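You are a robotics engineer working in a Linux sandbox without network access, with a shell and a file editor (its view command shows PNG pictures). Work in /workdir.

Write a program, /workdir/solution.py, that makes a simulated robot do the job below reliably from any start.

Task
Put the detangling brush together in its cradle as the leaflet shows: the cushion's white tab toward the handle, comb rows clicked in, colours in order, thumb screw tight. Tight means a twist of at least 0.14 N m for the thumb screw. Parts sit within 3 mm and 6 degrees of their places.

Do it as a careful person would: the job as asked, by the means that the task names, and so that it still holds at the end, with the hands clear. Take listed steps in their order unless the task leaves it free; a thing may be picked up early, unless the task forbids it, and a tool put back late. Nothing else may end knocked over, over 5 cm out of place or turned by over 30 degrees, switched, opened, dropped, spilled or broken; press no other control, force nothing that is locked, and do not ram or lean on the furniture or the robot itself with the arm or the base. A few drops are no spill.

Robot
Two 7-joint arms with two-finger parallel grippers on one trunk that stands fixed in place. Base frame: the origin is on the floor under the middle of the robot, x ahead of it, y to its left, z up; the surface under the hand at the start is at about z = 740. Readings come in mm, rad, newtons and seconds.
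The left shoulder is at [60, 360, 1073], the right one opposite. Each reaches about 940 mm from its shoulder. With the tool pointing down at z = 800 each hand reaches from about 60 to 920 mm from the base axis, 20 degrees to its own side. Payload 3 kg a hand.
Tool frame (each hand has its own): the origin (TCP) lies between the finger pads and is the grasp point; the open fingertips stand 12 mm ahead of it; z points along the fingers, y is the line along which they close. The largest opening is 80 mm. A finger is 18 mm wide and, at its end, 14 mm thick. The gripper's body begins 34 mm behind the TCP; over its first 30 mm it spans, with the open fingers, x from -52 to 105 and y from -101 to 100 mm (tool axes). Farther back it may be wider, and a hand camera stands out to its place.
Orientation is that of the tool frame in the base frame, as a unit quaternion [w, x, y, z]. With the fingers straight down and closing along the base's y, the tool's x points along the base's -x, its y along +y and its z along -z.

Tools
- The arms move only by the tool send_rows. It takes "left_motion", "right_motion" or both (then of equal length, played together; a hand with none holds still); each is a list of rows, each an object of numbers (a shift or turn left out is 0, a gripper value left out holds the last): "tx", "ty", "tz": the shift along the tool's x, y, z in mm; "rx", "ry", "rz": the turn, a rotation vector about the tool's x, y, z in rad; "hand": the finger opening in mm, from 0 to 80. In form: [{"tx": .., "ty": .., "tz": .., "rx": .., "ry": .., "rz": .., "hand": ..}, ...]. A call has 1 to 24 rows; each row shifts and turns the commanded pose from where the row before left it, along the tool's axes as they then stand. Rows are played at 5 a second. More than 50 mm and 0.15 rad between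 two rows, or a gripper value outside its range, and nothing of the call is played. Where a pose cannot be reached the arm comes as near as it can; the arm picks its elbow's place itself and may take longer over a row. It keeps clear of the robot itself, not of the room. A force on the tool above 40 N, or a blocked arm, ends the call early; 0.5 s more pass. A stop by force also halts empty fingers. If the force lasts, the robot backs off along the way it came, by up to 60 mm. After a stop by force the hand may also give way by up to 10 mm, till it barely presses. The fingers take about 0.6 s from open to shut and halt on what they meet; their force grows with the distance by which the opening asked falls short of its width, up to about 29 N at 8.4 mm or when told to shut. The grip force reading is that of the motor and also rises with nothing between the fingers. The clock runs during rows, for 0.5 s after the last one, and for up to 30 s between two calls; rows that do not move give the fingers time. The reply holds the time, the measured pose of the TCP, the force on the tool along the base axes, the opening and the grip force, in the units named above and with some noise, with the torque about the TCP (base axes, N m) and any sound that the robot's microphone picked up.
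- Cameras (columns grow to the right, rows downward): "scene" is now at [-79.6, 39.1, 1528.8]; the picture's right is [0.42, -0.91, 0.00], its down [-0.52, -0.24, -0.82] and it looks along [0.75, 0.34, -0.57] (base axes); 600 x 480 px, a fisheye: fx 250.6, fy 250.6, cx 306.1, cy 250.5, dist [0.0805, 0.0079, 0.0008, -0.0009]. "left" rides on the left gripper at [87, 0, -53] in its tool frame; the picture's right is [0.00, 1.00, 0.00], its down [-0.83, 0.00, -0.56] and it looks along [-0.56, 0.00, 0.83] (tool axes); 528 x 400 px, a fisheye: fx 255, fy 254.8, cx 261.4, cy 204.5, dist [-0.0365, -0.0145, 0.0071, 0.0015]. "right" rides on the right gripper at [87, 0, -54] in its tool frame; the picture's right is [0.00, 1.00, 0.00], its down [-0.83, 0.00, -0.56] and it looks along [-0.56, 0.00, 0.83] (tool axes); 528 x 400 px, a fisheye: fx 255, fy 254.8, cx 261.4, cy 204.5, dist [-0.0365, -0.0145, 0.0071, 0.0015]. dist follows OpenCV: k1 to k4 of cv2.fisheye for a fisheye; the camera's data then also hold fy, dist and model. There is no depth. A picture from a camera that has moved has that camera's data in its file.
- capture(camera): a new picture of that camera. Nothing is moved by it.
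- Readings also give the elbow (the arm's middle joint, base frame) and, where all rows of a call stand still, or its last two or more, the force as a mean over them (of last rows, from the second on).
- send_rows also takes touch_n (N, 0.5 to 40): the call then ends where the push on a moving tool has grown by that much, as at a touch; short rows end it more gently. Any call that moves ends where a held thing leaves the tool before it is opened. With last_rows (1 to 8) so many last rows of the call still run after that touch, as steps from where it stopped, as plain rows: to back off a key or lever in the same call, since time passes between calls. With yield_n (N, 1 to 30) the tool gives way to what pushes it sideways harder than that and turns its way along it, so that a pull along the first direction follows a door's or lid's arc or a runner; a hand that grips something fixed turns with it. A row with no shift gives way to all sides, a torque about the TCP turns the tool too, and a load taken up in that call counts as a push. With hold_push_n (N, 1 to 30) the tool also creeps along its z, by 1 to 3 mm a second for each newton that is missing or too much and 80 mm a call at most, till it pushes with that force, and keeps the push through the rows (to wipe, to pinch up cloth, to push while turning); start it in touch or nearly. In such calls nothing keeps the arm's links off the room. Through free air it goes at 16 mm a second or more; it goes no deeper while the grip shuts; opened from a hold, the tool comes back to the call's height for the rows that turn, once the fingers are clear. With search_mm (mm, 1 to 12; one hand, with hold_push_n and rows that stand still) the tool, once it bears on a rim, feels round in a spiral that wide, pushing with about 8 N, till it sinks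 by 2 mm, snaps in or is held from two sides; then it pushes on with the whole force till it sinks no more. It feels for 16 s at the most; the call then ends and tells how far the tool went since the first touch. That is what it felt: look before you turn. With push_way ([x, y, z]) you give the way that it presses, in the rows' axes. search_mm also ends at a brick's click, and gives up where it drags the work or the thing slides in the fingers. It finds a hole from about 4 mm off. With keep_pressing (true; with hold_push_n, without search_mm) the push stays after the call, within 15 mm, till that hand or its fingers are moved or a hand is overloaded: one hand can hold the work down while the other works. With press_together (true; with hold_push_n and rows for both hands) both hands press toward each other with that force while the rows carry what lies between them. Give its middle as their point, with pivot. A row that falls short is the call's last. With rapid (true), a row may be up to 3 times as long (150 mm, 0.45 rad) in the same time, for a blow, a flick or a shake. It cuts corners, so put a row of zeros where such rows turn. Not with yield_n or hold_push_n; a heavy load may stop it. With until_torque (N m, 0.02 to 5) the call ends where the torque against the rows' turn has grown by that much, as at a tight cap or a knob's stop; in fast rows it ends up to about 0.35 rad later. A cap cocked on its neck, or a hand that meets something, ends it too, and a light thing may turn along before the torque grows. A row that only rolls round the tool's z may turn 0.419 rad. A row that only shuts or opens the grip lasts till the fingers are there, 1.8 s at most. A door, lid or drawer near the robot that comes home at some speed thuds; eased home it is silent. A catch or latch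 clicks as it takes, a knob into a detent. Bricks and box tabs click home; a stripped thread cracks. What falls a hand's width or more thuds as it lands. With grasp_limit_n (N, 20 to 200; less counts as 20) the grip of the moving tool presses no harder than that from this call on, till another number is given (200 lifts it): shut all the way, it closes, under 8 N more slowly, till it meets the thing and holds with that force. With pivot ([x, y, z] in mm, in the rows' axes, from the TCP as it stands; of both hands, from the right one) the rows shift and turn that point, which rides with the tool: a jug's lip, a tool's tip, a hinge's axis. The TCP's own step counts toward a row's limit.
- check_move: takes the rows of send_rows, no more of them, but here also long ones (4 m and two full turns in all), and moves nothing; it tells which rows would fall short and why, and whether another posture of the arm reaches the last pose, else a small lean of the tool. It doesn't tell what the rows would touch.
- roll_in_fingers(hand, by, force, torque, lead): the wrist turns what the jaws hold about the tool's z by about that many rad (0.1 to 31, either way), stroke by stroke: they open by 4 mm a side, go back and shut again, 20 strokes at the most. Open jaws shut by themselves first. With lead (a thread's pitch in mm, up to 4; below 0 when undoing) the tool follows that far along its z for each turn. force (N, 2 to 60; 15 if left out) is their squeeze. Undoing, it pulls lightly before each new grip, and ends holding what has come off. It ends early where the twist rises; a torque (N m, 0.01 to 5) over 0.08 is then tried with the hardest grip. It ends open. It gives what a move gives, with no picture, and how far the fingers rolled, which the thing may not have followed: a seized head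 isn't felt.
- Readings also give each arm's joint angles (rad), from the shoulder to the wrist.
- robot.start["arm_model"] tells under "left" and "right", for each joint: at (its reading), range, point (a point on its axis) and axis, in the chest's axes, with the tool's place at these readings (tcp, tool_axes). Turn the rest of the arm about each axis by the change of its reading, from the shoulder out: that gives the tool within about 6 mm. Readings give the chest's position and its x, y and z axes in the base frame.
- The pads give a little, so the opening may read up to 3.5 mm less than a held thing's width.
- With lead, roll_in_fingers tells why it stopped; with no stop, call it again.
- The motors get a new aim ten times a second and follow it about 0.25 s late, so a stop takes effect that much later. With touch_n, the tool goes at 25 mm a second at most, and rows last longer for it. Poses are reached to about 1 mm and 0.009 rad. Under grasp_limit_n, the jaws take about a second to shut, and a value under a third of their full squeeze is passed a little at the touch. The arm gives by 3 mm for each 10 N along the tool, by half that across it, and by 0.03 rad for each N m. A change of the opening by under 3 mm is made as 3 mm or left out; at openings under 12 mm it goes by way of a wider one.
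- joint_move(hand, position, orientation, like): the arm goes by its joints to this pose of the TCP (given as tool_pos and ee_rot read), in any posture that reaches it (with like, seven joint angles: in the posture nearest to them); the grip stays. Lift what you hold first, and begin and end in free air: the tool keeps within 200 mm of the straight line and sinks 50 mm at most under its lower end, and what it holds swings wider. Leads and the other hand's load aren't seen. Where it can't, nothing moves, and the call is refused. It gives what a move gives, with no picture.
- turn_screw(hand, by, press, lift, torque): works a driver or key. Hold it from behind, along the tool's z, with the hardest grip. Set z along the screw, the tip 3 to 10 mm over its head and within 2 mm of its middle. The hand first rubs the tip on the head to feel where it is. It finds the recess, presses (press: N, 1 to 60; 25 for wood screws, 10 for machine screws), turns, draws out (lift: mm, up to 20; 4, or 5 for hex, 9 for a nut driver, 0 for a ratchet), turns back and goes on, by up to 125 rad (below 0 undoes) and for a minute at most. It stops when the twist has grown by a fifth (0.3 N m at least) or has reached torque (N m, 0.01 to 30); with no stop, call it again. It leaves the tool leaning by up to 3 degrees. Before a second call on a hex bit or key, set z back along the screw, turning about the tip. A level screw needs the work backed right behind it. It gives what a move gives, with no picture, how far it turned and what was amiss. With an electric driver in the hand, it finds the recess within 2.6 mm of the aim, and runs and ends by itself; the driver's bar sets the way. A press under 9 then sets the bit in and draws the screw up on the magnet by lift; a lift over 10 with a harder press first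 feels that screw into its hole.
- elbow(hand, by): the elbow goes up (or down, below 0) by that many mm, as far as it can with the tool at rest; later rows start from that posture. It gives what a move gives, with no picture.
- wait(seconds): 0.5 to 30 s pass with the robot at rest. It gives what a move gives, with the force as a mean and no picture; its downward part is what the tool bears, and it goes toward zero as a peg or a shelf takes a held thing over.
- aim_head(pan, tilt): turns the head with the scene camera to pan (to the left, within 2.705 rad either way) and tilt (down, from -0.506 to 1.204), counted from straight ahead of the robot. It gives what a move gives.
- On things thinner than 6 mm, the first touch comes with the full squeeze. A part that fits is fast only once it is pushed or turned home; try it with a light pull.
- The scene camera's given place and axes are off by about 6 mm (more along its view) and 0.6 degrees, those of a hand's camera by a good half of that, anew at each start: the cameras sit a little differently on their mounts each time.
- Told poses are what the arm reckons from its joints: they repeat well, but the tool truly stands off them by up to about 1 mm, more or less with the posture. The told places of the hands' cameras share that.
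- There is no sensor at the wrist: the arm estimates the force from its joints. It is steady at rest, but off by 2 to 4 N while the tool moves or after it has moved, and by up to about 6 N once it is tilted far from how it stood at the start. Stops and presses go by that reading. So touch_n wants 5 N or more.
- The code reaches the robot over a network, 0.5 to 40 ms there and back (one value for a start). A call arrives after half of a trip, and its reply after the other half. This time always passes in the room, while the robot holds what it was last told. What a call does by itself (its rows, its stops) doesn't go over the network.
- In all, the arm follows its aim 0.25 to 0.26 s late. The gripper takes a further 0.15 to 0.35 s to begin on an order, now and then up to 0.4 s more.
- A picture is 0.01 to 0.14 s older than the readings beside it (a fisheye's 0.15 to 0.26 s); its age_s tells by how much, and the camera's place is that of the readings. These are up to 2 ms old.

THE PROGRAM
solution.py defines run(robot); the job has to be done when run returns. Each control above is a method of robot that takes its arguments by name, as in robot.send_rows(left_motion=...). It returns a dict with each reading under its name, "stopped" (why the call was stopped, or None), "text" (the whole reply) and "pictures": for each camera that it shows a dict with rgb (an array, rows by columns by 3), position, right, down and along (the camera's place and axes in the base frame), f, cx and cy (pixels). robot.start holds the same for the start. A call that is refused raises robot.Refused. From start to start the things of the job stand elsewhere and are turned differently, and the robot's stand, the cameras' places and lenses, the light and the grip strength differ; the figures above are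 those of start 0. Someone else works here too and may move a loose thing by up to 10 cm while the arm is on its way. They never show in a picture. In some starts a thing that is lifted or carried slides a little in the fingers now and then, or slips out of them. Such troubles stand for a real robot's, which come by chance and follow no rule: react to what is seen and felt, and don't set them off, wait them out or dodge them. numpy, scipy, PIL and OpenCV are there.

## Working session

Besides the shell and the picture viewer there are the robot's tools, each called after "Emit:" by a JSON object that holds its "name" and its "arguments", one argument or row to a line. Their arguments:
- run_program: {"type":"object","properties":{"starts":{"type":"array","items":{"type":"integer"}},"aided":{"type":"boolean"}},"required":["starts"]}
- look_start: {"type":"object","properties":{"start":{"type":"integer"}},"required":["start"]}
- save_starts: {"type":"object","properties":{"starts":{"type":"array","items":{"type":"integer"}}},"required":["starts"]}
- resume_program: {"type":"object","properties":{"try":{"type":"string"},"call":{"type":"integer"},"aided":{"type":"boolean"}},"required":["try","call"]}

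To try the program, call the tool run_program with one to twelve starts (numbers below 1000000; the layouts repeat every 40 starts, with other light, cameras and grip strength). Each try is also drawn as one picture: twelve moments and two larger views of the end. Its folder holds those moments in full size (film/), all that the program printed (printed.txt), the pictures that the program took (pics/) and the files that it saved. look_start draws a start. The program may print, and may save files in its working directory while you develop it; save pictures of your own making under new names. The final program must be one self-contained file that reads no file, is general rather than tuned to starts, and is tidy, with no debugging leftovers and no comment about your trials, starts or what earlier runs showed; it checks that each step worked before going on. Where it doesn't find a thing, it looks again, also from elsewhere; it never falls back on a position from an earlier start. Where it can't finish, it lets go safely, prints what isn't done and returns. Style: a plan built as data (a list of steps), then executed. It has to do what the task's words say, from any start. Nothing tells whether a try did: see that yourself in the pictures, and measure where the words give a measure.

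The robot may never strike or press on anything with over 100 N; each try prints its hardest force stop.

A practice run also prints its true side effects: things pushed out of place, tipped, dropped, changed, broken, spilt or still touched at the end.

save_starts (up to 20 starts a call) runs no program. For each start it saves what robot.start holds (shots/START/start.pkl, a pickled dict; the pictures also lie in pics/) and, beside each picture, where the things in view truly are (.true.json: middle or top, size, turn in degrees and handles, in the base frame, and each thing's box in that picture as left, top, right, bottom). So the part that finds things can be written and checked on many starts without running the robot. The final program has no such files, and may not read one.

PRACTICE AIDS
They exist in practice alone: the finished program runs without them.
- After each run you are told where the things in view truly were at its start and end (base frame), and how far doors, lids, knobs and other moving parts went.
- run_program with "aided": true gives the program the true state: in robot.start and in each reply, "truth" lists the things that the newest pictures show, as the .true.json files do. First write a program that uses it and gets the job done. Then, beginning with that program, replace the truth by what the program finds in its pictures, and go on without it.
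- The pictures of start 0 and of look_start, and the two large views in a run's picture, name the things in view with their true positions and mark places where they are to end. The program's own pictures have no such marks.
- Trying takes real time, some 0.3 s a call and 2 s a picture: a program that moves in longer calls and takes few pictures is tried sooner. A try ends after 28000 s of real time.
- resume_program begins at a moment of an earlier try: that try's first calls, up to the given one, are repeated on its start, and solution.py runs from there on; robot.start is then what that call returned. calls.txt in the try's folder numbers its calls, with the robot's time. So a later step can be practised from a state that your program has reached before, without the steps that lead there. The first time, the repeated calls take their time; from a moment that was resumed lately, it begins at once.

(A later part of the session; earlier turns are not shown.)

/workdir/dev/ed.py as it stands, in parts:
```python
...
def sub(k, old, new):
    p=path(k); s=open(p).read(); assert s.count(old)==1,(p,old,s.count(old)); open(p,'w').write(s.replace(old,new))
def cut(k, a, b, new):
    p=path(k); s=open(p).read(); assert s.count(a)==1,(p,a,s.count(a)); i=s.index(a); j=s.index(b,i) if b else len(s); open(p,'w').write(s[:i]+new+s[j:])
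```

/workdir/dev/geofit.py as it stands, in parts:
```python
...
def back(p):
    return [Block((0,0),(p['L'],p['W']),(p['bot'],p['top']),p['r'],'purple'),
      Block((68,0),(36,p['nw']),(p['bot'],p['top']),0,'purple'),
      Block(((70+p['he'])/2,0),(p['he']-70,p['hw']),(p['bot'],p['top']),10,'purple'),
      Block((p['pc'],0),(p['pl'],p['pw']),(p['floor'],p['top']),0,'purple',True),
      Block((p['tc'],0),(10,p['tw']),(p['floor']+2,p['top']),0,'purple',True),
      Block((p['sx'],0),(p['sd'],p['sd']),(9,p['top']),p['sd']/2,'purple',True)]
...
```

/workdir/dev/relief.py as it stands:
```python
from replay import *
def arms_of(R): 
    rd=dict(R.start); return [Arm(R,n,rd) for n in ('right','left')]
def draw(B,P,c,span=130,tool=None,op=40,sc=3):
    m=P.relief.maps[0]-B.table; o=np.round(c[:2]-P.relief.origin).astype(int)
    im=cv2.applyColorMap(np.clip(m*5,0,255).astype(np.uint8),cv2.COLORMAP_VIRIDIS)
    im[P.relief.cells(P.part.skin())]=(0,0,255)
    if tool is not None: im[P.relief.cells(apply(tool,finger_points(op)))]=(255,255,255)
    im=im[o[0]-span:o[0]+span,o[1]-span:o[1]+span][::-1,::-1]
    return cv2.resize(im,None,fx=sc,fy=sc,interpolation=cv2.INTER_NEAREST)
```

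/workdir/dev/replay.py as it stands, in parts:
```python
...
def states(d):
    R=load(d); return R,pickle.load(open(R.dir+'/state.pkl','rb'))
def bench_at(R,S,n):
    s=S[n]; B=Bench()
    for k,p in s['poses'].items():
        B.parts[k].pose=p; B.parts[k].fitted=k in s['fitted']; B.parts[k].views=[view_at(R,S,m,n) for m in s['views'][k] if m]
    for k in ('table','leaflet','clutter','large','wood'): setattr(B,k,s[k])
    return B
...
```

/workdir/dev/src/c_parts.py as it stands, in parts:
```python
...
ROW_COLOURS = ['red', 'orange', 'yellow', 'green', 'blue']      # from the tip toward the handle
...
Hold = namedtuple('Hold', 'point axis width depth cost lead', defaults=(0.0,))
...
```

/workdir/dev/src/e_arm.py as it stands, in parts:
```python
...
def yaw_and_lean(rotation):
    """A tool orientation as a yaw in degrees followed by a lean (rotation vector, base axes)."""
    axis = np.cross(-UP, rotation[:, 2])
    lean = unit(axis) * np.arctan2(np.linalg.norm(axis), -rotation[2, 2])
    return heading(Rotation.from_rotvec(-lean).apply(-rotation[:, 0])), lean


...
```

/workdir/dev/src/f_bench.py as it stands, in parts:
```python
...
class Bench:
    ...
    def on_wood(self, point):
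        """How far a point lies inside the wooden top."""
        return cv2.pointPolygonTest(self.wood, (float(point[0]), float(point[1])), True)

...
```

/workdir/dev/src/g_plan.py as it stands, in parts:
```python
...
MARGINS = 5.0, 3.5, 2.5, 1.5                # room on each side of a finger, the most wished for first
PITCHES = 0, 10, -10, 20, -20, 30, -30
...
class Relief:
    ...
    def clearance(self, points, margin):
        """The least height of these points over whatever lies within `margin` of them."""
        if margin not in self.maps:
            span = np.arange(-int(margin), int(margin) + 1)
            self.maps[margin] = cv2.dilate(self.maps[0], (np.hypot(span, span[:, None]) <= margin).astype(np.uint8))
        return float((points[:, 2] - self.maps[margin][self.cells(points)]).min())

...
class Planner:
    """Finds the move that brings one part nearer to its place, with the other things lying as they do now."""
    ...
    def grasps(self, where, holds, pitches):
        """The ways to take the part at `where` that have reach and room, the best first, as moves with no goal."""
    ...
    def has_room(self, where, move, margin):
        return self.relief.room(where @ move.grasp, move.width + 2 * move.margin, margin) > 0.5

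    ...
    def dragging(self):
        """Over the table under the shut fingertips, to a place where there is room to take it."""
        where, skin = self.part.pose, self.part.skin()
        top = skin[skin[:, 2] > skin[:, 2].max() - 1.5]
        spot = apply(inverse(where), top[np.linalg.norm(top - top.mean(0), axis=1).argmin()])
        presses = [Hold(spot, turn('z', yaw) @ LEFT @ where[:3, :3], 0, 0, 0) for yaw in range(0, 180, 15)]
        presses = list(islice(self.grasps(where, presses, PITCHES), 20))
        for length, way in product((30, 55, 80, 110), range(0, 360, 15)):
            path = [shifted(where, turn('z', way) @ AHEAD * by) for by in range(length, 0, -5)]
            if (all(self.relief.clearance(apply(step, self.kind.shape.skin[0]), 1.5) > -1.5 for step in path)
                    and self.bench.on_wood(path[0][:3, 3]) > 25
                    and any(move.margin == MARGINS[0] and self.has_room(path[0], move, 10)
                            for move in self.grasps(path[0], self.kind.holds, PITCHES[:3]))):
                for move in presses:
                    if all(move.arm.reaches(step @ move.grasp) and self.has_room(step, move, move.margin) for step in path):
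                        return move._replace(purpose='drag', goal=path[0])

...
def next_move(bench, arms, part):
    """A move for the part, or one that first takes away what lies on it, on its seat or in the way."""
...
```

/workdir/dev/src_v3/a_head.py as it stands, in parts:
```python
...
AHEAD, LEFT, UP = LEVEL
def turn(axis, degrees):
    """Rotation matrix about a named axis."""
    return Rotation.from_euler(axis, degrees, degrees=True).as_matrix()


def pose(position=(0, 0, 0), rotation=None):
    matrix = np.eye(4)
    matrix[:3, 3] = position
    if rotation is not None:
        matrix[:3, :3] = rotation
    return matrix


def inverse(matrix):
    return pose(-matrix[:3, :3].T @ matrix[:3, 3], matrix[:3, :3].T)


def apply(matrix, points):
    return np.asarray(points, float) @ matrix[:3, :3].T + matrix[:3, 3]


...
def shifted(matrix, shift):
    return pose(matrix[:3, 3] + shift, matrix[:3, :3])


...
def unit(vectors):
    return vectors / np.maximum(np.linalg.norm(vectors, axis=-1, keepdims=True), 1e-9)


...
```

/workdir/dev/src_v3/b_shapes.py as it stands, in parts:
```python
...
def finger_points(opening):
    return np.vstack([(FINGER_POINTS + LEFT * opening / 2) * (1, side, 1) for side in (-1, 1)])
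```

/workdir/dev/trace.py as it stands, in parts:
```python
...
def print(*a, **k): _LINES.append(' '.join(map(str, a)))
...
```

View /workdir/pics/m.png

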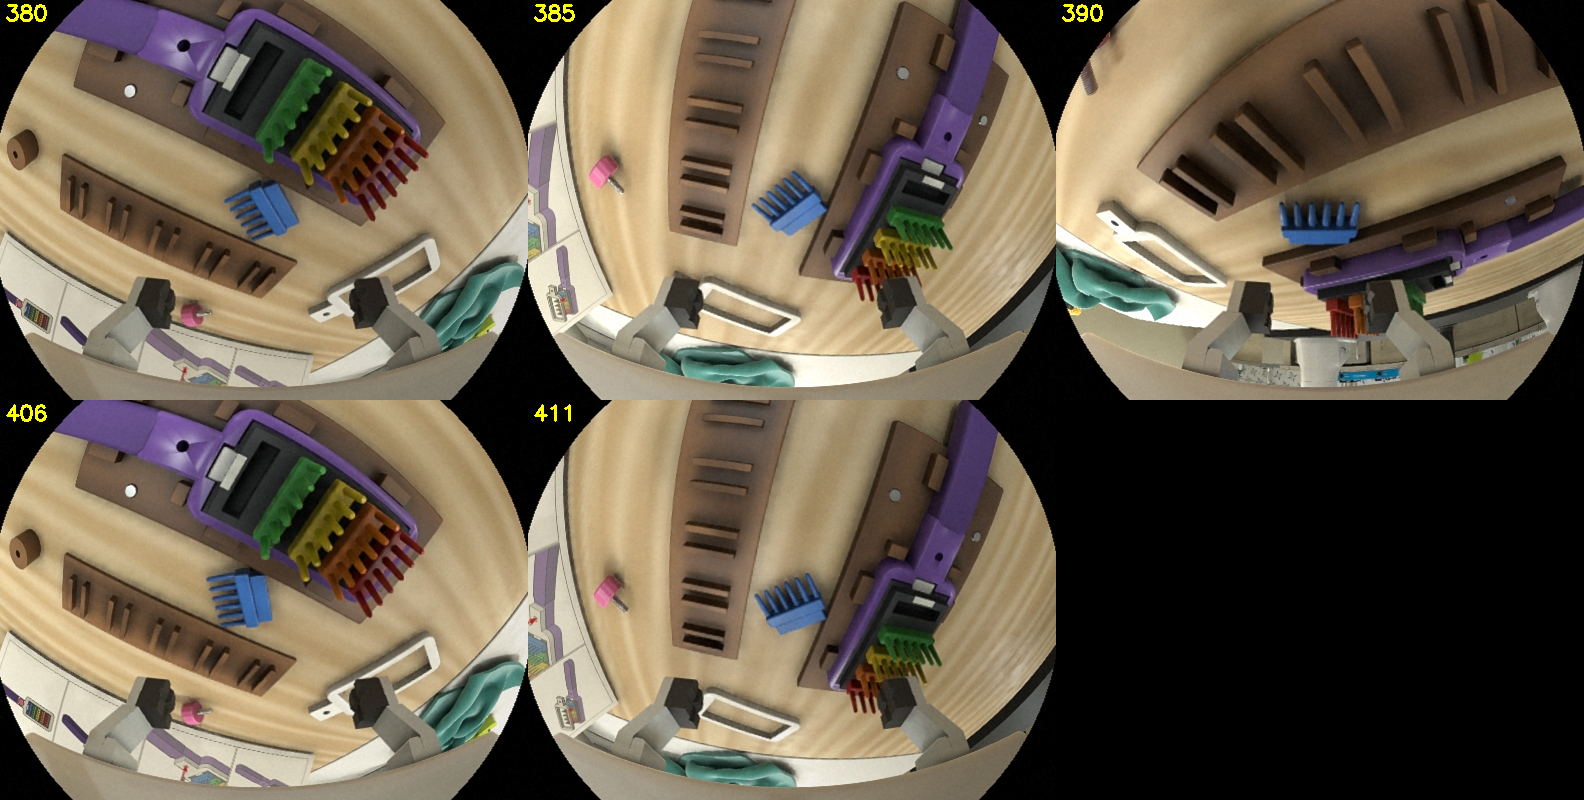

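```bash
cd /workdir && cat > /tmp/t49.py <<'E'
from relief import *
R,S=states('runs/025_start49')
arms=arms_of(R)
for n in (385,411):
    B=bench_at(R,S,n); p=B.parts['blue row']
    for label,without in (('all',()),('no rows',[B.parts[c+' row'] for c in ROW_COLOURS[:4]])):
        P=Planner(B,arms,p,*without)
        print(n,label)
        for m in islice(P.grasps(p.pose,p.kind.holds,PITCHES),6):
            t=p.pose@m.grasp
            print('   ',m.arm.name,m.width,m.margin,np.round(t[:3,3],1),round(yaw_and_lean(t[:3,:3])[0]),round(np.degrees(np.linalg.norm(yaw_and_lean(t[:3,:3])[1]))), 'lowest',round(apply(t,finger_points(m.width))[:,2].min()-B.table,1))
        d=P.dragging(); print('   drag',None if d is None else (np.round(d.goal[:3,3]-d.origin[:3,3]),d.margin))
    where,skin=p.pose,p.skin()
    P=Planner(B,arms,p)
    top = skin[skin[:, 2] > skin[:, 2].max() - 1.5]
    spot = apply(inverse(where), top[np.linalg.norm(top - top.mean(0), axis=1).argmin()])
    presses = [Hold(spot, turn('z', yaw) @ LEFT @ where[:3, :3], 0, 0, 0) for yaw in range(0, 180, 15)]
    print('presses',[(m.arm.name,m.margin,round(yaw_and_lean((where@m.grasp)[:3,:3])[0])) for m in islice(P.grasps(where,presses,PITCHES),20)])
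    for way in range(0,360,15):
        cl=[round(P.relief.clearance(apply(shifted(where,turn('z',way)@AHEAD*by),p.shape.skin[0]),1.5),1) for by in range(5,111,10)]
        if min(cl[:4])>-1.5: print(way,cl)
E
./py /tmp/t49.py; sed -n 1,201p dev/src/b_shapes.py | grep -n "GRIPPER\|finger_points" ; grep -n "GRIPPER_POINTS" -B12 -A22 dev/src/d_vision.py | head -90
```

```text
385 all
    right 36.5 2.5 [661.9 -22.9 759.9] -33 30 lowest 4.7
    right 36.5 1.5 [661.7 -22.7 759.4] 147 20 lowest 4.7
    right 36.5 1.5 [661.7 -22.7 759.4] -33 20 lowest 4.7
    right 36.5 1.5 [661.9 -22.9 759.9] -33 30 lowest 4.7
    left 36.5 1.5 [661.7 -22.7 759.4] -33 20 lowest 4.7
   drag None
385 no rows
    right 36.5 1.5 [661.9 -22.8 756. ] 147 20 lowest 1.3
    right 36.5 2.5 [661.7 -22.7 758.4] 147 30 lowest 3.2
    right 36.5 1.5 [661.9 -22.8 757.9] 147 20 lowest 3.2
    right 36.5 1.5 [661.7 -22.7 758.4] 147 30 lowest 3.2
    right 36.5 2.5 [661.7 -22.7 759.9] 147 30 lowest 4.7
    right 36.5 2.5 [661.9 -22.9 759.9] -33 30 lowest 4.7
   drag None
presses [('right', 5.0, 0), ('right', 5.0, 180), ('right', 5.0, 15), ('right', 5.0, 150), ('right', 5.0, 0), ('right', 5.0, 165), ('right', 5.0, -15), ('right', 5.0, 180), ('right', 5.0, -30), ('right', 5.0, -165), ('left', 5.0, 0), ('left', 5.0, 180), ('right', 3.5, 15), ('right', 3.5, 0), ('right', 3.5, 165), ('right', 3.5, -15), ('right', 5.0, 135), ('right', 3.5, 180), ('right', 5.0, 15), ('right', 5.0, 150)]
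411 all
   drag None
411 no rows
   drag None
presses [('right', 5.0, 0), ('right', 5.0, -180), ('right', 5.0, 45), ('right', 5.0, 30), ('right', 5.0, 15), ('right', 5.0, 135), ('right', 5.0, 0), ('right', 5.0, 150), ('right', 5.0, -15), ('right', 5.0, 165), ('right', 5.0, -30), ('right', 5.0, 180), ('right', 5.0, -45), ('right', 5.0, -165), ('right', 5.0, -150), ('left', 5.0, 0), ('left', 5.0, -180), ('right', 3.5, 15), ('right', 5.0, 45), ('right', 3.5, 0)]
194:GRIPPER = [((-32, -102, -100), (32, 102, -34)), ((-52, -50, -110), (0, 50, -45)), ((0, -50, -110), (75, 50, -35)),
197:GRIPPER_POINTS = np.vstack([shell(low, high, 8) for low, high in GRIPPER])
200:def finger_points(opening):
```

```bash
cd /workdir && cat dev/plantest.py; cat dev/trace.py; grep -h "approach" runs/0{19,20,21,23,25}_start*/trace.txt | awk '{print $4,$7,$9}' | sort | uniq -c | sort -k1nr | head -50; grep -l "approach drag" runs/*/trace.txt
```

```text
import sys,time; sys.path.insert(0,'dev')
import numpy as np; np.set_printoptions(suppress=True)
from lib import *
class FA(Arm):
    def __init__(s,name):
        s.name=name; s.side=1 if name=='left' else -1; s.shoulder=np.array([60,360*s.side,1073.])
ORDER=['cushion']+[c+' row' for c in ROW_COLOURS]+['frame','thumb screw']
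for s in sys.argv[1:]:
    e=pickle.load(open(f'data/{s}.est','rb')); B=Bench(); arms=[FA('right'),FA('left')]
    for n,p in e['poses'].items(): B.parts[n].pose=p
    B.leaflet,B.clutter,B.large,B.wood=e['leaflet'],e['clutter'],e['large'],e['wood']
    out=[];t0=time.time()
    for n in ORDER:
        p=B.parts[n]
        if p.pose is None: out.append(n+' LOST'); continue
        seq=[]
        for k in range(7):
            m=next_move(B,arms,p)
            if m is None: seq.append('NONE'); p.pose=B.home(p); p.fitted=True; break
            tool=m.part.pose@m.grasp; lean=np.degrees(np.linalg.norm(yaw_and_lean(tool[:3,:3])[1]))
            d=(apply(m.goal,m.part.shape.box.mean(0))-B.back.pose[:3,3])[:2].round().astype(int)
            seq.append(m.purpose[0]+m.arm.name[0].upper()+('' if m.part is p else f'[{m.part.name}]')+(f'(m{m.margin})' if m.margin<5 else '')+(f'(l{lean:.0f})' if 3<lean<45 else '')+(f'(w{m.width})' if m.width!=m.part.kind.hold.width else '')+(str(d) if m.purpose=='shift' and tuple(d)!=STAGE else ''))
            if m.purpose=='fit': p.pose=m.goal; p.fitted=True; break
            m.part.pose=laid_flat(m.part.kind,m.goal,B.table)
        out.append(n[:3]+':'+' '.join(seq))
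    print(s,' | '.join(out),f't{time.time()-t0:.0f}',flush=True)


# ======== dev trace ========
import pickle, traceback, time as _time
_LOG = []
class _Recorder:
    def __init__(s, robot):
        s.robot, s.start, s.Refused, s.n, s.truth, s.t = robot, robot.start, robot.Refused, 0, {}, 0
        s.note(robot.start); _LOG.append(('start', {}, s.slim(robot.start)))
    def note(s, r):
        for o in r.get('truth') or []: s.truth[o['name']] = o
        s.t = r.get('time_s', s.t)
    def slim(s, r):
        r = dict(r); r['text'] = '\n'.join(l for l in r.get('text', '').split('\n') if not l.startswith('truth'))
        r['pictures'] = {k: {a: b for a, b in v.items() if a != 'rgb'} for k, v in (r.get('pictures') or {}).items()}
        return r
    def __getattr__(s, name):
        def call(**a):
            s.n += 1
            r = getattr(s.robot, name)(**a); s.note(r); _LOG.append((name, a, s.slim(r)))
            extra = [l.replace('the force on the tool changed by as much as was asked','TOUCH').split('; the commanded pose')[0][:200] for l in r.get('text', '').split('\n') if l and not l.startswith(('left_', 'right_', 'time_s', 'chest', 'head pan', 'left joints', 'right joints', 'truth'))]
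            if name != 'capture' and (r.get('stopped') or 'heard' in r['text'] or 'hold_push_n' in a or (name == 'roll_in_fingers' and 'rose' in r['text'])):
                h = a.get('hand') or ('left' if 'left_motion' in a else 'right')
                print(f'      #{s.n} {name}', {k: v for k, v in a.items() if 'motion' not in k and k != 'push_way'}, r[h + '_tool_pos'], 'F', r[h + '_contact_force'], 'op', r[h + '_opening'], extra)
            return r
        return call
_R = None
def _tname(n): return {'cushion': 'brush cushion', 'frame': 'brush frame'}.get(n, n.replace(' row', ' comb row'))
def _err(p):
    t = _R.truth.get(_tname(p.name))
    if p.pose is None: return f'{p.name} LOST' + (f" true {t['centre']}" if t else '')
    return f"{p.name} {p.middle.round(1)} r{p.rest.number}/{p.rest.degrees:.0f} " + (f"ov {p.overlap(p.views[0]) or 0:.2f} sup {p.support(p.views[0]):.2f} nv{len(p.views)}" if p.views else '') + (f" err {(p.middle - t['centre']).round(1)} ttilt {t['tilt']}" if t else '')
def _wrap(cls, name, before=None, after=None):
    f = getattr(cls, name)
    def g(self, *a, **k):
        if before: print(f'#{_R.n} t{_R.t:.0f} {name}', before(self, *a, **k))
        r = f(self, *a, **k)
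        if after and after(self, r, *a, **k) != 'ok': print(f'   #{_R.n} {name} ->', after(self, r, *a, **k))
        return r
    setattr(cls, name, g)
    for plan in (PLAN, RECOVERY):
        for i, st in enumerate(plan):
            if st[1] is f: plan[i] = (st[0], g, *st[2:])
_wrap(Job, 'survey', after=lambda j, r: f'table {j.bench.table:.2f} back {j.bench.back.pose[:3,3].round(1)} mounts {[a.mount[:3].round(1) for a in j.arms]}\n     ' + '\n     '.join(_err(p) for p in j.bench.loose()))
_wrap(Job, 'inspect', after=lambda j, r, p: _err(p))
_wrap(Job, 'seek', before=lambda j, p: p.name, after=lambda j, r, p: _err(p))
_wrap(Job, 'pick', after=lambda j, r, m, w: f'op {j.arm.opening}')
_wrap(Job, 'approach', before=lambda j, m: f"{m.purpose} {m.arm.name} w{m.width} m{m.margin} lean {np.degrees(np.linalg.norm(yaw_and_lean((m.part.pose@m.grasp)[:3,:3])[1])):.0f} {_err(m.part)}", after=lambda j, r, m: 'ok' if r is not None else 'REPLAN ' + _err(m.part))
_sight = Job.sight_seat
def _sight2(j):
    g = j.held.grasp; b = j.bench.back.pose
    try: r = _sight(j)
    except Stopped: print('   sight: slid', pose_step(j.held.grasp @ inverse(g))[:3].round(1)); raise
    d = pose_step(j.held.grasp @ inverse(g))
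    seat = j.bench.parts[j.held.part.kind.seat]
    print(f'   #{_R.n} sight: inhand {d[:3].round(2)} {np.degrees(d[3:]).round(1)} back {(j.bench.back.pose[:3,3]-b[:3,3])[:2].round(2)} seat {apply(inverse(j.bench.back.pose), seat.pose[:3,3])[:2].round(2)} home {(r@j.held.grasp)[:3,3].round(1)}')
    return r
Job.sight_seat = _sight2
_wrap(Bench, 'sits', after=lambda b, r, p, v: f'{r} ' + _err(p))
_wrap(Job, 'screw_gap', after=lambda j, r, p: f'{r:.1f} ' + _err(p))
_wrap(Job, 'calibrate', after=lambda j, r, v: f'{r:.2f}')
_wrap(Job, 'tighten', before=lambda j, n: '', after=lambda j, r, n: 'tight')
_wrap(Job, 'lay_back', before=lambda j: f'op {j.arm.opening} held {j.held is not None}')
_wrap(Job, 'check', after=lambda j, r: 'checked')
def _attempt(j, words, action, *a):
    try: action(j, *a)
    except Exception as e:
        print(f'{words}: {e}')
        if not isinstance(e, (Stopped, j.robot.Refused)): print('BUG', traceback.format_exc())
        return False
    return True
Job.attempt = _attempt
_STATE = {}
_look = Arm.look
def _look2(a):
    v = _look(a); j = _JOB[0]; b = j.bench
    _STATE[_R.n] = dict(mount=a.mount.copy(), poses={k: p.pose for k, p in b.parts.items()}, fitted=[k for k, p in b.parts.items() if p.fitted],
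        views={k: [getattr(w, 'n', 0) for w in p.views] for k, p in b.parts.items()}, held=j.held and (j.held.part.name, j.held.grasp, j.held.purpose), caller=traceback.extract_stack()[-3].name,
        table=b.table, leaflet=b.leaflet, clutter=b.clutter, large=b.large, wood=b.wood, truth=dict(_R.truth))
    v.n = _R.n
    return v
Arm.look = _look2
_JOB = [None]
_init = Job.__init__
def _init2(j, r): _init(j, r); _JOB[0] = j
Job.__init__ = _init2
_LINES = []
_print = print
def print(*a, **k): _LINES.append(' '.join(map(str, a)))
_run = run
def run(robot):
    global _R
    np.set_printoptions(suppress=True, linewidth=200)
    _R = _Recorder(robot); t0 = _time.process_time()
    try: _run(_R)
    except Exception: print('CRASH', traceback.format_exc())
    trouble = [l for l in _LINES if not l.startswith(('#', ' ', 'The brush is'))]
    print(f'END calls {_R.n} t {_R.t:.0f} cpu {_time.process_time()-t0:.0f}')
    _print('TIGHT' if any('-> tight' in l for l in _LINES) else 'FAILED', len(trouble), 'troubles')
    if getattr(robot, 'replay', 0) != 1:
        pickle.dump(_LOG, open('log.pkl', 'wb')); pickle.dump(_STATE, open('state.pkl', 'wb')); open('trace.txt', 'w').write('\n'.join(_LINES) + '\n')
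    342 fit m5.0 0
    278 shift m5.0 0
    234 tip m5.0 51
     60 fit m5.0 55
     42 shift m5.0 10
     28 shift m5.0 20
     14 shift m5.0 30
      9 shift m5.0 1
      6 shift m3.5 0
      5 shift m5.0 2
      5 shift m5.0 5
      4 shift m5.0 3
      4 shift m5.0 6
      3 REPLAN [756.5 751.1]
      3 fit m5.0 3
      3 shift m1.5 30
      3 shift m2.5 0
      3 shift m5.0 4
      2 REPLAN [ -111.3
      2 REPLAN [756.3 750.5]
      2 drag m5.0 10
      2 shift m3.5 10
      1 REPLAN 28.6 r0/0
      1 REPLAN 425.8 744.3]
      1 REPLAN 44.7 r0/0
      1 REPLAN 472.9 744.4]
      1 REPLAN 95.4 r0/0
      1 REPLAN LOST [676.0,
      1 REPLAN [ -101.3
      1 REPLAN [ -105.1
      1 REPLAN [ -107.4
      1 REPLAN [ -108.6
      1 REPLAN [ -108.7
      1 REPLAN [ -109.1
      1 REPLAN [ -109.8
      1 REPLAN [ -110.2
      1 REPLAN [ -110.3
      1 REPLAN [ -110.4
      1 REPLAN [ -111.5
      1 REPLAN [ -111.8
      1 REPLAN [ -112.
      1 REPLAN [ -112.3
      1 REPLAN [ -112.7
      1 REPLAN [ -112.9
      1 REPLAN [ -113.2
      1 REPLAN [ -113.5
      1 REPLAN [ -113.6
      1 REPLAN [ -114.5
      1 REPLAN [ -134.3
      1 REPLAN [ -135.6
runs/021_start10/trace.txt
runs/025_start50/trace.txt
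```

```bash
cd /workdir && cat dev/src/b_shapes.py
```

```text
# ---------------------------------------------------------------- shapes

class Block:
    """A prism along z whose section is a rounded rectangle; `cut` makes it a hollow."""

    def __init__(self, centre, size, heights, radius=0.0, tone=None, cut=False, taper=1.0):
        self.centre = np.array(centre, float)
        self.half = np.array(size, float) / 2
        self.low, self.high = heights
        self.radius, self.tone, self.cut, self.taper = radius, tone, cut, taper

    def scale(self, z):
        return 1 + (self.taper - 1) * np.clip((z - self.low) / (self.high - self.low), 0, 1)

    def distance(self, points):
        """Signed distance of points from the block, below zero inside."""
        scale = self.scale(points[..., 2]) if self.taper != 1 else 1.0
        radius = self.radius * scale
        x = np.abs(points[..., 0] - self.centre[0]) - self.half[0] * scale + radius
        y = np.abs(points[..., 1] - self.centre[1]) - self.half[1] * scale + radius
        side = np.hypot(np.maximum(x, 0), np.maximum(y, 0)) + np.minimum(np.maximum(x, y), 0) - radius
        ends = np.maximum(self.low - points[..., 2], points[..., 2] - self.high)
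        return np.hypot(np.maximum(side, 0), np.maximum(ends, 0)) + np.minimum(np.maximum(side, ends), 0)

    def outline(self, spacing):
        """Points round the section, from its middle, and their outward normals."""
        core = self.half - self.radius
        points, normals = [], []
        for quarter, (sx, sy) in enumerate([(1, 1), (-1, 1), (-1, -1), (1, -1)]):
            corner = core * (sx, sy)
            count = max(3, round(self.radius * 1.57 / spacing)) if self.radius else 0
            for angle in (quarter + (np.arange(count) + 0.5) / max(count, 1)) * np.pi / 2:
                normals.append((np.cos(angle), np.sin(angle)))
                points.append(corner + self.radius * np.array(normals[-1]))
            following = core * (-sy, sx)
            count = round(np.linalg.norm(following - corner) / spacing)
            angle = (quarter + 1) * np.pi / 2
            for share in (np.arange(count) + 0.5) / max(count, 1):
                normals.append((np.cos(angle), np.sin(angle)))
                points.append(corner + share * (following - corner) + self.radius * np.array(normals[-1]))
        return np.array(points), np.array(normals)

    def place(self, section, z):
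        """3D points from section points and heights."""
        z = np.broadcast_to(z, len(section)).astype(float)
        return np.column_stack([self.centre + section * self.scale(z)[:, None], z])

    def levels(self, spacing):
        count = max(2, round((self.high - self.low) / spacing))
        return self.low + (np.arange(count) + 0.5) / count * (self.high - self.low)

    def creases(self, spacing):
        """Points on the block's sharp edges with the normals of the two faces that meet there."""
        section, normals = self.outline(spacing)
        normals = np.column_stack([normals, np.zeros(len(normals))])
        found = [(self.place(section, z), normals, np.tile(UP * way, (len(section), 1)))
                 for z, way in ((self.low, -1), (self.high, 1))]
        if not self.radius:
            z = self.levels(spacing)
            for sx in (-1, 1):
                for sy in (-1, 1):
                    found.append((self.place(np.tile(self.half * (sx, sy), (len(z), 1)), z),
                                  np.tile([sx, 0.0, 0.0], (len(z), 1)), np.tile([0.0, sy, 0.0], (len(z), 1))))
        return [np.concatenate(column) for column in zip(*found)]

    def flanks(self, eye, spacing):
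        """Points where the line of sight from `eye` grazes the rounded sides, with their normals."""
        sight = eye[:2] - self.centre
        reach = np.linalg.norm(sight)
        if reach < 2 * self.half.max():
            return np.zeros((0, 3)), np.zeros((0, 3))
        z = self.levels(spacing)
        points, normals = [], []
        for way in (-1, 1):
            across = way * np.array([-sight[1], sight[0]]) / reach
            corner = np.sign(across) * (self.half - self.radius)
            toward = sight - corner
            angle = np.arctan2(toward[1], toward[0]) + way * np.arccos(self.radius / np.linalg.norm(toward))
            normal = np.array([np.cos(angle), np.sin(angle)])
            points.append(self.place(np.tile(corner + self.radius * normal, (len(z), 1)), z))
            normals.append(np.tile([*normal, 0.0], (len(z), 1)))
        return np.concatenate(points), np.concatenate(normals)


class Shape:
    """Blocks added and cut in order, with the sharp edges that a camera can see on them."""

    def __init__(self, blocks, spacing=2.0):
        self.blocks, self.spacing, self.tone = blocks, spacing, blocks[0].tone
        self.solids = [block for block in blocks if not block.cut]
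        self.corners = [np.vstack([block.place(section, z) for z in (block.low, block.high)])
                        for block in self.solids for section in [self.hull(block)]]
        self.box = np.array([np.vstack(self.corners).min(0), np.vstack(self.corners).max(0)])
        columns = []
        for index, block in enumerate(blocks):
            points, first, second = block.creases(spacing)
            quadrants = np.stack([self.distance(points + 0.2 * (a * first + b * second)) < 0
                                  for a, b in ((-1, -1), (1, -1), (-1, 1), (1, 1))], 1)
            convex = quadrants.sum(1) == 1
            signs = np.array([(1, 1), (-1, 1), (1, -1), (-1, -1)])[quadrants.argmax(1)]
            columns.append((points[convex], (first * signs[:, :1])[convex],
                            (second * signs[:, 1:])[convex], np.full(convex.sum(), index)))
        self.points, self.first, self.second, self.owner = [np.concatenate(c) for c in zip(*columns)]

    @staticmethod
    def hull(block):
        if block.radius:
            angles = np.radians(np.arange(11.25, 360, 22.5))
            ring = np.column_stack([np.cos(angles), np.sin(angles)])
            return np.sign(ring) * (block.half - block.radius) + block.radius * ring
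        return block.half * [(1, 1), (-1, 1), (-1, -1), (1, -1)]

    def distance(self, points):
        result = np.full(points.shape[:-1], 1e3)
        for block in self.blocks:
            own = block.distance(points)
            result = np.maximum(result, -own) if block.cut else np.minimum(result, own)
        return result

    @cached_property
    def skin(self):
        """Points all over the surface, about half the spacing apart, and the tone of each."""
        grain = self.spacing / 2
        axes = [np.linspace(low + 0.05, high - 0.05, int((high - low) / grain) + 2) for low, high in self.box.T]
        points = np.stack(np.meshgrid(*axes), -1).reshape(-1, 3)
        points = points[np.abs(self.distance(points) + grain / 2) < grain / 2]
        slope = np.column_stack([self.distance(points + step) - self.distance(points - step) for step in 0.02 * np.eye(3)])
        points = points - unit(slope) * (self.distance(points)[:, None] + 0.05)
        nearest = np.argmin([block.distance(points) for block in self.solids], axis=0)
        return points, np.array([block.tone for block in self.solids])[nearest]

    @cached_property
    def body(self):
        """The points of the surface that have the main tone."""
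        points, tones = self.skin
        return points[tones == self.tone]

    def blocks_rays(self, starts, ways, near=0.6, far=140.0):
        """Which rays run into the shape between `near` and `far`."""
        with np.errstate(divide='ignore', invalid='ignore'):
            cuts = (self.box[:, None, :] - starts) / ways
        travel = np.maximum(np.nanmax(cuts.min(0), 1), near)
        leave = np.minimum(np.nanmin(cuts.max(0), 1), far)
        hit = np.zeros(len(starts), bool)
        active = np.flatnonzero(travel < leave)
        while len(active):
            free = self.distance(starts[active] + travel[active, None] * ways[active])
            hit[active[free < -0.02]] = True
            travel[active] += np.maximum(free, 0.7)
            active = active[~hit[active] & (travel[active] < leave[active])]
        return hit

    def visible_edges(self, eye):
        """Edge points seen from `eye`: points, tangents, outward ways, block numbers, and which are outline."""
        sight = unit(eye - self.points)
        facing = np.stack([(normals * sight).sum(1) for normals in (self.first, self.second)], 1)
        keep = facing.max(1) > 0.05
        columns = [(self.points[keep], np.cross(self.first, self.second)[keep],
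                    (self.first + self.second)[keep], self.owner[keep], facing.min(1)[keep] < 0)]
        for index, block in enumerate(self.blocks):
            if block.radius and not block.cut:
                points, normals = block.flanks(eye, self.spacing)
                columns.append((points, np.tile(UP, (len(points), 1)), normals,
                                np.full(len(points), index), np.ones(len(points), bool)))
        points, tangents, outward, owner, rim = [np.concatenate(c) for c in zip(*columns)]
        sight = unit(eye - points)
        across = unit(np.cross(sight, tangents))
        across *= np.where((across * outward).sum(1) < 0, -1, 1)[:, None]
        seen = ~self.blocks_rays(points + 0.15 * unit(outward), sight)
        seen &= np.abs((sight * tangents).sum(1)) < 0.95
        points, tangents, across, owner, rim, sight = (
            column[seen] for column in (points, tangents, across, owner, rim, sight))
        rim[rim] = ~self.blocks_rays(points[rim] + 0.8 * across[rim], -sight[rim], near=-20.0)
        return points, tangents, across, owner, rim



def resting(shape, rotation, place):
    """The pose of a shape that is turned so and lies with its middle over a place on a surface."""
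    lowest = (np.vstack(shape.corners) @ rotation[2]).min()
    return pose([*(place[:2] - (rotation @ shape.box.mean(0))[:2]), place[2] - lowest], rotation)


def shell(low, high, spacing):
    """Points on the faces of a box."""
    axes = [np.linspace(a, b, int(np.ceil((b - a) / spacing)) + 1) for a, b in zip(low, high)]
    points = np.stack(np.meshgrid(*axes), -1).reshape(-1, 3)
    return points[((points == low) | (points == high)).any(1)]


# The gripper as boxes in the tool frame: one shut finger, and the body with its camera and the wrist.
FINGER = [((-9, 0, -8), (9, 14, 12)), ((-10, 0, -18), (10, 20, -8)), ((-10.5, 2, -40), (10.5, 28, -18))]
GRIPPER = [((-32, -102, -100), (32, 102, -34)), ((-52, -50, -110), (0, 50, -45)), ((0, -50, -110), (75, 50, -35)),
           ((75, -50, -110), (93, 50, -47)), ((93, -50, -110), (105, 50, -57)), ((-60, -60, -230), (60, 60, -110))]
FINGER_POINTS = np.vstack([shell(low, high, 2) for low, high in FINGER])
GRIPPER_POINTS = np.vstack([shell(low, high, 8) for low, high in GRIPPER])


def finger_points(opening):
    return np.vstack([(FINGER_POINTS + LEFT * opening / 2) * (1, side, 1) for side in (-1, 1)])
```

```bash
cd /workdir && cp -r dev/src dev/src_v4 && cat > /tmp/e1.py <<'E'
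from ed import *
cut('g_plan', "        for length, way in product((30, 55, 80, 110)", "                for move in presses:", '''        core = skin - 1.5 * unit((skin - self.part.middle) * (1, 1, 0))     # at a pinch it may graze other things
        for margin, length, yaw in product((3, 0), (30, 55, 80, 110), range(0, 360, 15)):
            steps = [turn('z', yaw) @ self.bench.back.pose[:3, 0] * by for by in range(length, 0, -5)]
            path = [shifted(where, step) for step in steps]
            if (all(self.relief.clearance(core + step, margin) > -1.5 for step in steps)
                    and self.bench.on_wood(path[0][:3, 3]) > 25
                    and any(move.margin == MARGINS[0] and self.has_room(path[0], move, 10)
                            for move in self.grasps(path[0], self.kind.holds, PITCHES[:3]))):
''')
E
cat dev/ed.py; ./py /tmp/e1.py; sed -n '/def dragging/,/def best/p' dev/src/g_plan.py; cat dev/build.sh; head -30 dev/lib.py
```

```text
P='/workdir/dev/src/'
import glob
def path(k): return glob.glob(P+k+'_*.py')[0] if len(k)==1 else k
def sub(k, old, new):
    p=path(k); s=open(p).read(); assert s.count(old)==1,(p,old,s.count(old)); open(p,'w').write(s.replace(old,new))
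def cut(k, a, b, new):
    p=path(k); s=open(p).read(); assert s.count(a)==1,(p,a,s.count(a)); i=s.index(a); j=s.index(b,i) if b else len(s); open(p,'w').write(s[:i]+new+s[j:])
    def dragging(self):
        """Over the table under the shut fingertips, to a place where there is room to take it."""
        where, skin = self.part.pose, self.part.skin()
        top = skin[skin[:, 2] > skin[:, 2].max() - 1.5]
        spot = apply(inverse(where), top[np.linalg.norm(top - top.mean(0), axis=1).argmin()])
        presses = [Hold(spot, turn('z', yaw) @ LEFT @ where[:3, :3], 0, 0, 0) for yaw in range(0, 180, 15)]
        presses = list(islice(self.grasps(where, presses, PITCHES), 20))
        for length, way in product((30, 55, 80, 110), range(0, 360, 15)):
            path = [shifted(where, turn('z', way) @ AHEAD * by) for by in range(length, 0, -5)]
            if (all(self.relief.clearance(apply(step, self.kind.shape.skin[0]), 1.5) > -1.5 for step in path)
                    and self.bench.on_wood(path[0][:3, 3]) > 25
                    and any(move.margin == MARGINS[0] and self.has_room(path[0], move, 10)
                            for move in self.grasps(path[0], self.kind.holds, PITCHES[:3]))):
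                for move in presses:
                    if all(move.arm.reaches(step @ move.grasp) and self.has_room(step, move, move.margin) for step in path):
                        return move._replace(purpose='drag', goal=path[0])

    def best(self):
#!/bin/bash
# usage: build.sh [extra files appended]
cd /workdir; cat dev/src/*.py "$@" > solution.py
"""dev helpers: loads the source parts into one namespace"""
import glob,pickle,json,sys,os
import numpy as np, cv2
ROOT=os.path.dirname(os.path.abspath(__file__))
for f in sorted(glob.glob(ROOT+'/src/*.py')):
    exec(compile(open(f).read(),f,'exec'),globals())
def tool_of(read,h):
    q=read[h+'_ee_rot']; return pose(read[h+'_tool_pos'],Rotation.from_quat([q[1],q[2],q[3],q[0]]).as_matrix())
def view_of(e,mount):
    return View(e['pic'],tool_of(e['read'],e['cam']),e['read'][e['cam']+'_opening'],mount)
def overlay(view,things,others=(),sc=4,pad=15,crop=None,size=None,found=False):
    pts=[]
    for t in things:
        P,N,F,W=match_edges(view,t,[o for o in (*things,*others) if o is not t],1.5)
        if len(P): pts.append(np.column_stack([view.project(apply(t.pose,P)),F,W]))
    pts=np.vstack(pts) if pts else np.array([[264,200,264,200,0.]])
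    if crop is None:
        lo=np.maximum(pts[:,:2].min(0)-pad,0).astype(int); hi=np.minimum(pts[:,:2].max(0)+pad,[527,399]).astype(int)
    else: lo,hi=np.array(crop[:2]),np.array(crop[2:])
    if size: sc=min(size[0]/(hi-lo)[0],size[1]/(hi-lo)[1])
    im=np.clip(view.rgb[lo[1]:hi[1],lo[0]:hi[0],::-1],0,255).astype(np.uint8)
    im=cv2.resize(im,None,fx=sc,fy=sc,interpolation=cv2.INTER_CUBIC)
    for u,v,fu,fv,w in pts:
        ok=w>0.08 and np.hypot(u-fu,v-fv)<1
        cv2.circle(im,(int(((u-lo[0]+.5)*sc-.5)*8),int(((v-lo[1]+.5)*sc-.5)*8)),10,(0,255,0) if ok else (255,255,0) if w<=0.08 else (0,0,255),-1,cv2.LINE_AA,3)
    if size:
        o=np.zeros((size[1],size[0],3),np.uint8); im=im[:size[1],:size[0]]; o[:im.shape[0],:im.shape[1]]=im; im=o
    return im
def sheet(ims,cols,path='pics/m.png',labels=None):
    ims=[i.copy() for i in ims]Traceback (most recent call last):
  File "/tmp/e1.py", line 2, in <module>
    cut('g_plan', "        for length, way in product((30, 55, 80, 110)", "                for move in presses:", '''        core = skin - 1.5 * unit((skin - self.part.middle) * (1, 1, 0))     # at a pinch it may graze other things
    ~~~^^^^^^^^^^^^^^^^^^^^^^^^^^^^^^^^^^^^^^^^^^^^^^^^^^^^^^^^^^^^^^^^^^^^^^^^^^^^^^^^^^^^^^^^^^^^^^^^^^^^^^^^^^^^^^^^^^^^^^^^^^^^^^^^^^^^^^^^^^^^^^^^^^^^^^^^^^^^^^^^^^^^^^^^^^^^^^^^^^^^^^^^^^^^^^^^^^^^^^^^^^^^^^^^^^^^^^^^^^^^^^^^
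            for margin, length, yaw in product((3, 0), (30, 55, 80, 110), range(0, 360, 15)):
            ^^^^^^^^^^^^^^^^^^^^^^^^^^^^^^^^^^^^^^^^^^^^^^^^^^^^^^^^^^^^^^^^^^^^^^^^^^^^^^^^^
    ...<5 lines>...
                                for move in self.grasps(path[0], self.kind.holds, PITCHES[:3]))):
                                ^^^^^^^^^^^^^^^^^^^^^^^^^^^^^^^^^^^^^^^^^^^^^^^^^^^^^^^^^^^^^^^^^
    ''')
    ^^^^
  File "/workdir/dev/ed.py", line 7, in cut
    p=path(k); s=open(p).read(); assert s.count(a)==1,(p,a,s.count(a)); i=s.index(a); j=s.index(b,i) if b else len(s); open(p,'w').write(s[:i]+new+s[j:])
                 ~~~~^^^
FileNotFoundError: [Errno 2] No such file or directory: 'g_plan'
```

```bash
cd /workdir && sed -i "s/cut('g_plan'/cut('g'/" /tmp/e1.py && ./py /tmp/e1.py && cat > /tmp/t49.py <<'E'
from relief import *
import time
R,S=states('runs/025_start49')
arms=arms_of(R)
for n in (385,411):
    B=bench_at(R,S,n); p=B.parts['blue row']
    P=Planner(B,arms,p); t=time.time()
    d=P.dragging(); print(n,'   drag',None if d is None else (np.round(d.goal[:3,3]-d.origin[:3,3]),d.margin,d.arm.name,yaw_and_lean((d.origin@d.grasp)[:3,:3])),time.time()-t)
    skin=p.skin(); core = skin - 1.5 * unit((skin - p.middle) * (1, 1, 0))
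    for yaw in range(0,360,15):
        w=turn('z',yaw)@B.back.pose[:3,0]
        cl=[round(P.relief.clearance(core+w*by,0),1) for by in range(5,111,10)]
        if min(cl[:2])>-1.5: print(yaw,w.round(2),cl)
    m=next_move(B,arms,p); print(m and (m.purpose,m.part.name))
E
./py /tmp/t49.py
```

```text
385    drag None 3.067100763320923
0 [-0.01 -1.   -0.  ] [0.0, 0.0, 0.0, -0.0, -0.0, -0.1, -0.1, -0.1, -0.1, -0.1, -0.2]
15 [ 0.25 -0.97 -0.  ] [0.0, 0.0, -0.1, -1.8, -2.1, -2.2, -2.3, -3.1, -9.3, -9.3, -9.6]
30 [ 0.49 -0.87 -0.  ] [0.0, -0.9, -2.1, -2.3, -4.8, -9.3, -12.0, -12.0, -12.1, -12.1, -12.1]
150 [ 0.51  0.86 -0.  ] [0.0, -0.9, -2.1, -2.4, -2.3, -2.4, -2.3, -1.9, -8.2, -9.1, -9.1]
165 [ 0.27  0.96 -0.  ] [0.0, 0.0, -0.8, -2.0, -1.8, -0.1, -0.1, -0.1, -9.1, -9.1, -9.1]
180 [ 0.01  1.   -0.  ] [0.0, 0.0, 0.0, -0.0, -0.0, -0.1, -0.1, -0.1, -0.1, -9.1, -9.1]
('shift', 'blue row')
411    drag None 2.193436622619629
0 [-0.01 -1.   -0.  ] [0.0, 0.0, 0.0, -0.0, -0.0, -0.1, -0.1, -0.1, -0.1, -0.1, -0.2]
15 [ 0.25 -0.97 -0.  ] [0.0, 0.0, -1.0, -2.0, -2.1, -2.4, -7.0, -9.2, -7.1, -9.3, -9.6]
165 [ 0.27  0.96 -0.  ] [0.0, 0.0, -1.0, -2.0, -2.2, -2.3, -2.0, -0.1, -0.1, -8.2, -9.1]
180 [ 0.01  1.   -0.  ] [0.0, 0.0, 0.0, -0.0, -0.0, -0.1, -0.1, -0.1, -0.1, -0.1, -9.1]
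('shift', 'frame')
```

```bash
cd /workdir && cat > /tmp/t49.py <<'E'
from relief import *
import time
R,S=states('runs/025_start49')
arms=arms_of(R)
ims=[]
for n in (411,max(S)):
    B=bench_at(R,S,n); p=B.parts['blue row']
    P=Planner(B,arms,p); where=p.pose; skin=p.skin()
    top = skin[skin[:, 2] > skin[:, 2].max() - 1.5]
    spot = apply(inverse(where), top[np.linalg.norm(top - top.mean(0), axis=1).argmin()])
    presses = [Hold(spot, turn('z', yaw) @ LEFT @ where[:3, :3], 0, 0, 0) for yaw in range(0, 180, 15)]
    presses=list(islice(P.grasps(where,presses,PITCHES),20))
    for yaw in (0,180):
      for L in (30,55,80,110,140,170):
        w=turn('z',yaw)@B.back.pose[:3,0]; g=shifted(where,w*L)
        ms=list(islice(P.grasps(g,p.kind.holds,PITCHES[:3]),30))
        print(n,yaw,L,[(m.margin,P.has_room(g,m,10)) for m in ms[:2]], any(m.margin==5 and P.has_room(g,m,10) for m in ms), sum(all(P.has_room(shifted(where,w*by),m,m.margin) for by in range(L,0,-5)) for m in presses))
    ims.append(draw(B,P,p.middle,200,sc=2))
    d=P.dragging(); print(d and (d.goal[:3,3]-where[:3,3]))
cv2.imwrite('pics/m.png',np.hstack(ims))
E
./py /tmp/t49.py
```

```text
411 0 30 [] False 16
411 0 55 [] False 15
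411 0 80 [] False 13
411 0 110 [] False 13
411 0 140 [(2.5, False), (2.5, False)] False 13
411 0 170 [(5.0, False), (5.0, False)] True 13
411 180 30 [] False 16
411 180 55 [] False 16
411 180 80 [(5.0, False), (5.0, False)] False 14
411 180 110 [] False 0
411 180 140 [] False 0
411 180 170 [(1.5, False), (1.5, False)] False 0
None
540 0 30 [] False 16
540 0 55 [] False 15
540 0 80 [] False 13
540 0 110 [] False 13
540 0 140 [(2.5, False), (2.5, False)] False 13
540 0 170 [(5.0, False), (5.0, False)] True 13
540 180 30 [] False 16
540 180 55 [] False 16
540 180 80 [(5.0, False), (5.0, False)] False 14
540 180 110 [(5.0, False), (5.0, True)] True 14
540 180 140 [(5.0, True), (5.0, True)] True 14
540 180 170 [(5.0, True), (5.0, True)] True 14
[  0.84325411 109.99656773  -0.20978533]
```

```bash
cd /workdir && cat > /tmp/e2.py <<'E'
from ed import *
sub('g', "product((3, 0), (30, 55, 80, 110), range(0, 360, 15))", "product((3, 0), (30, 55, 80, 110, 145, 180), range(0, 360, 15))")
E
./py /tmp/e2.py && ./py /tmp/t49.py | grep -v "^[45]" ; dev/build.sh dev/trace.py && python3 -c "import ast;ast.parse(open('solution.py').read())"
```

```text
[  -1.37987036 -179.99438356   -0.34328509]
[  0.84325411 109.99656773  -0.20978533]
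```

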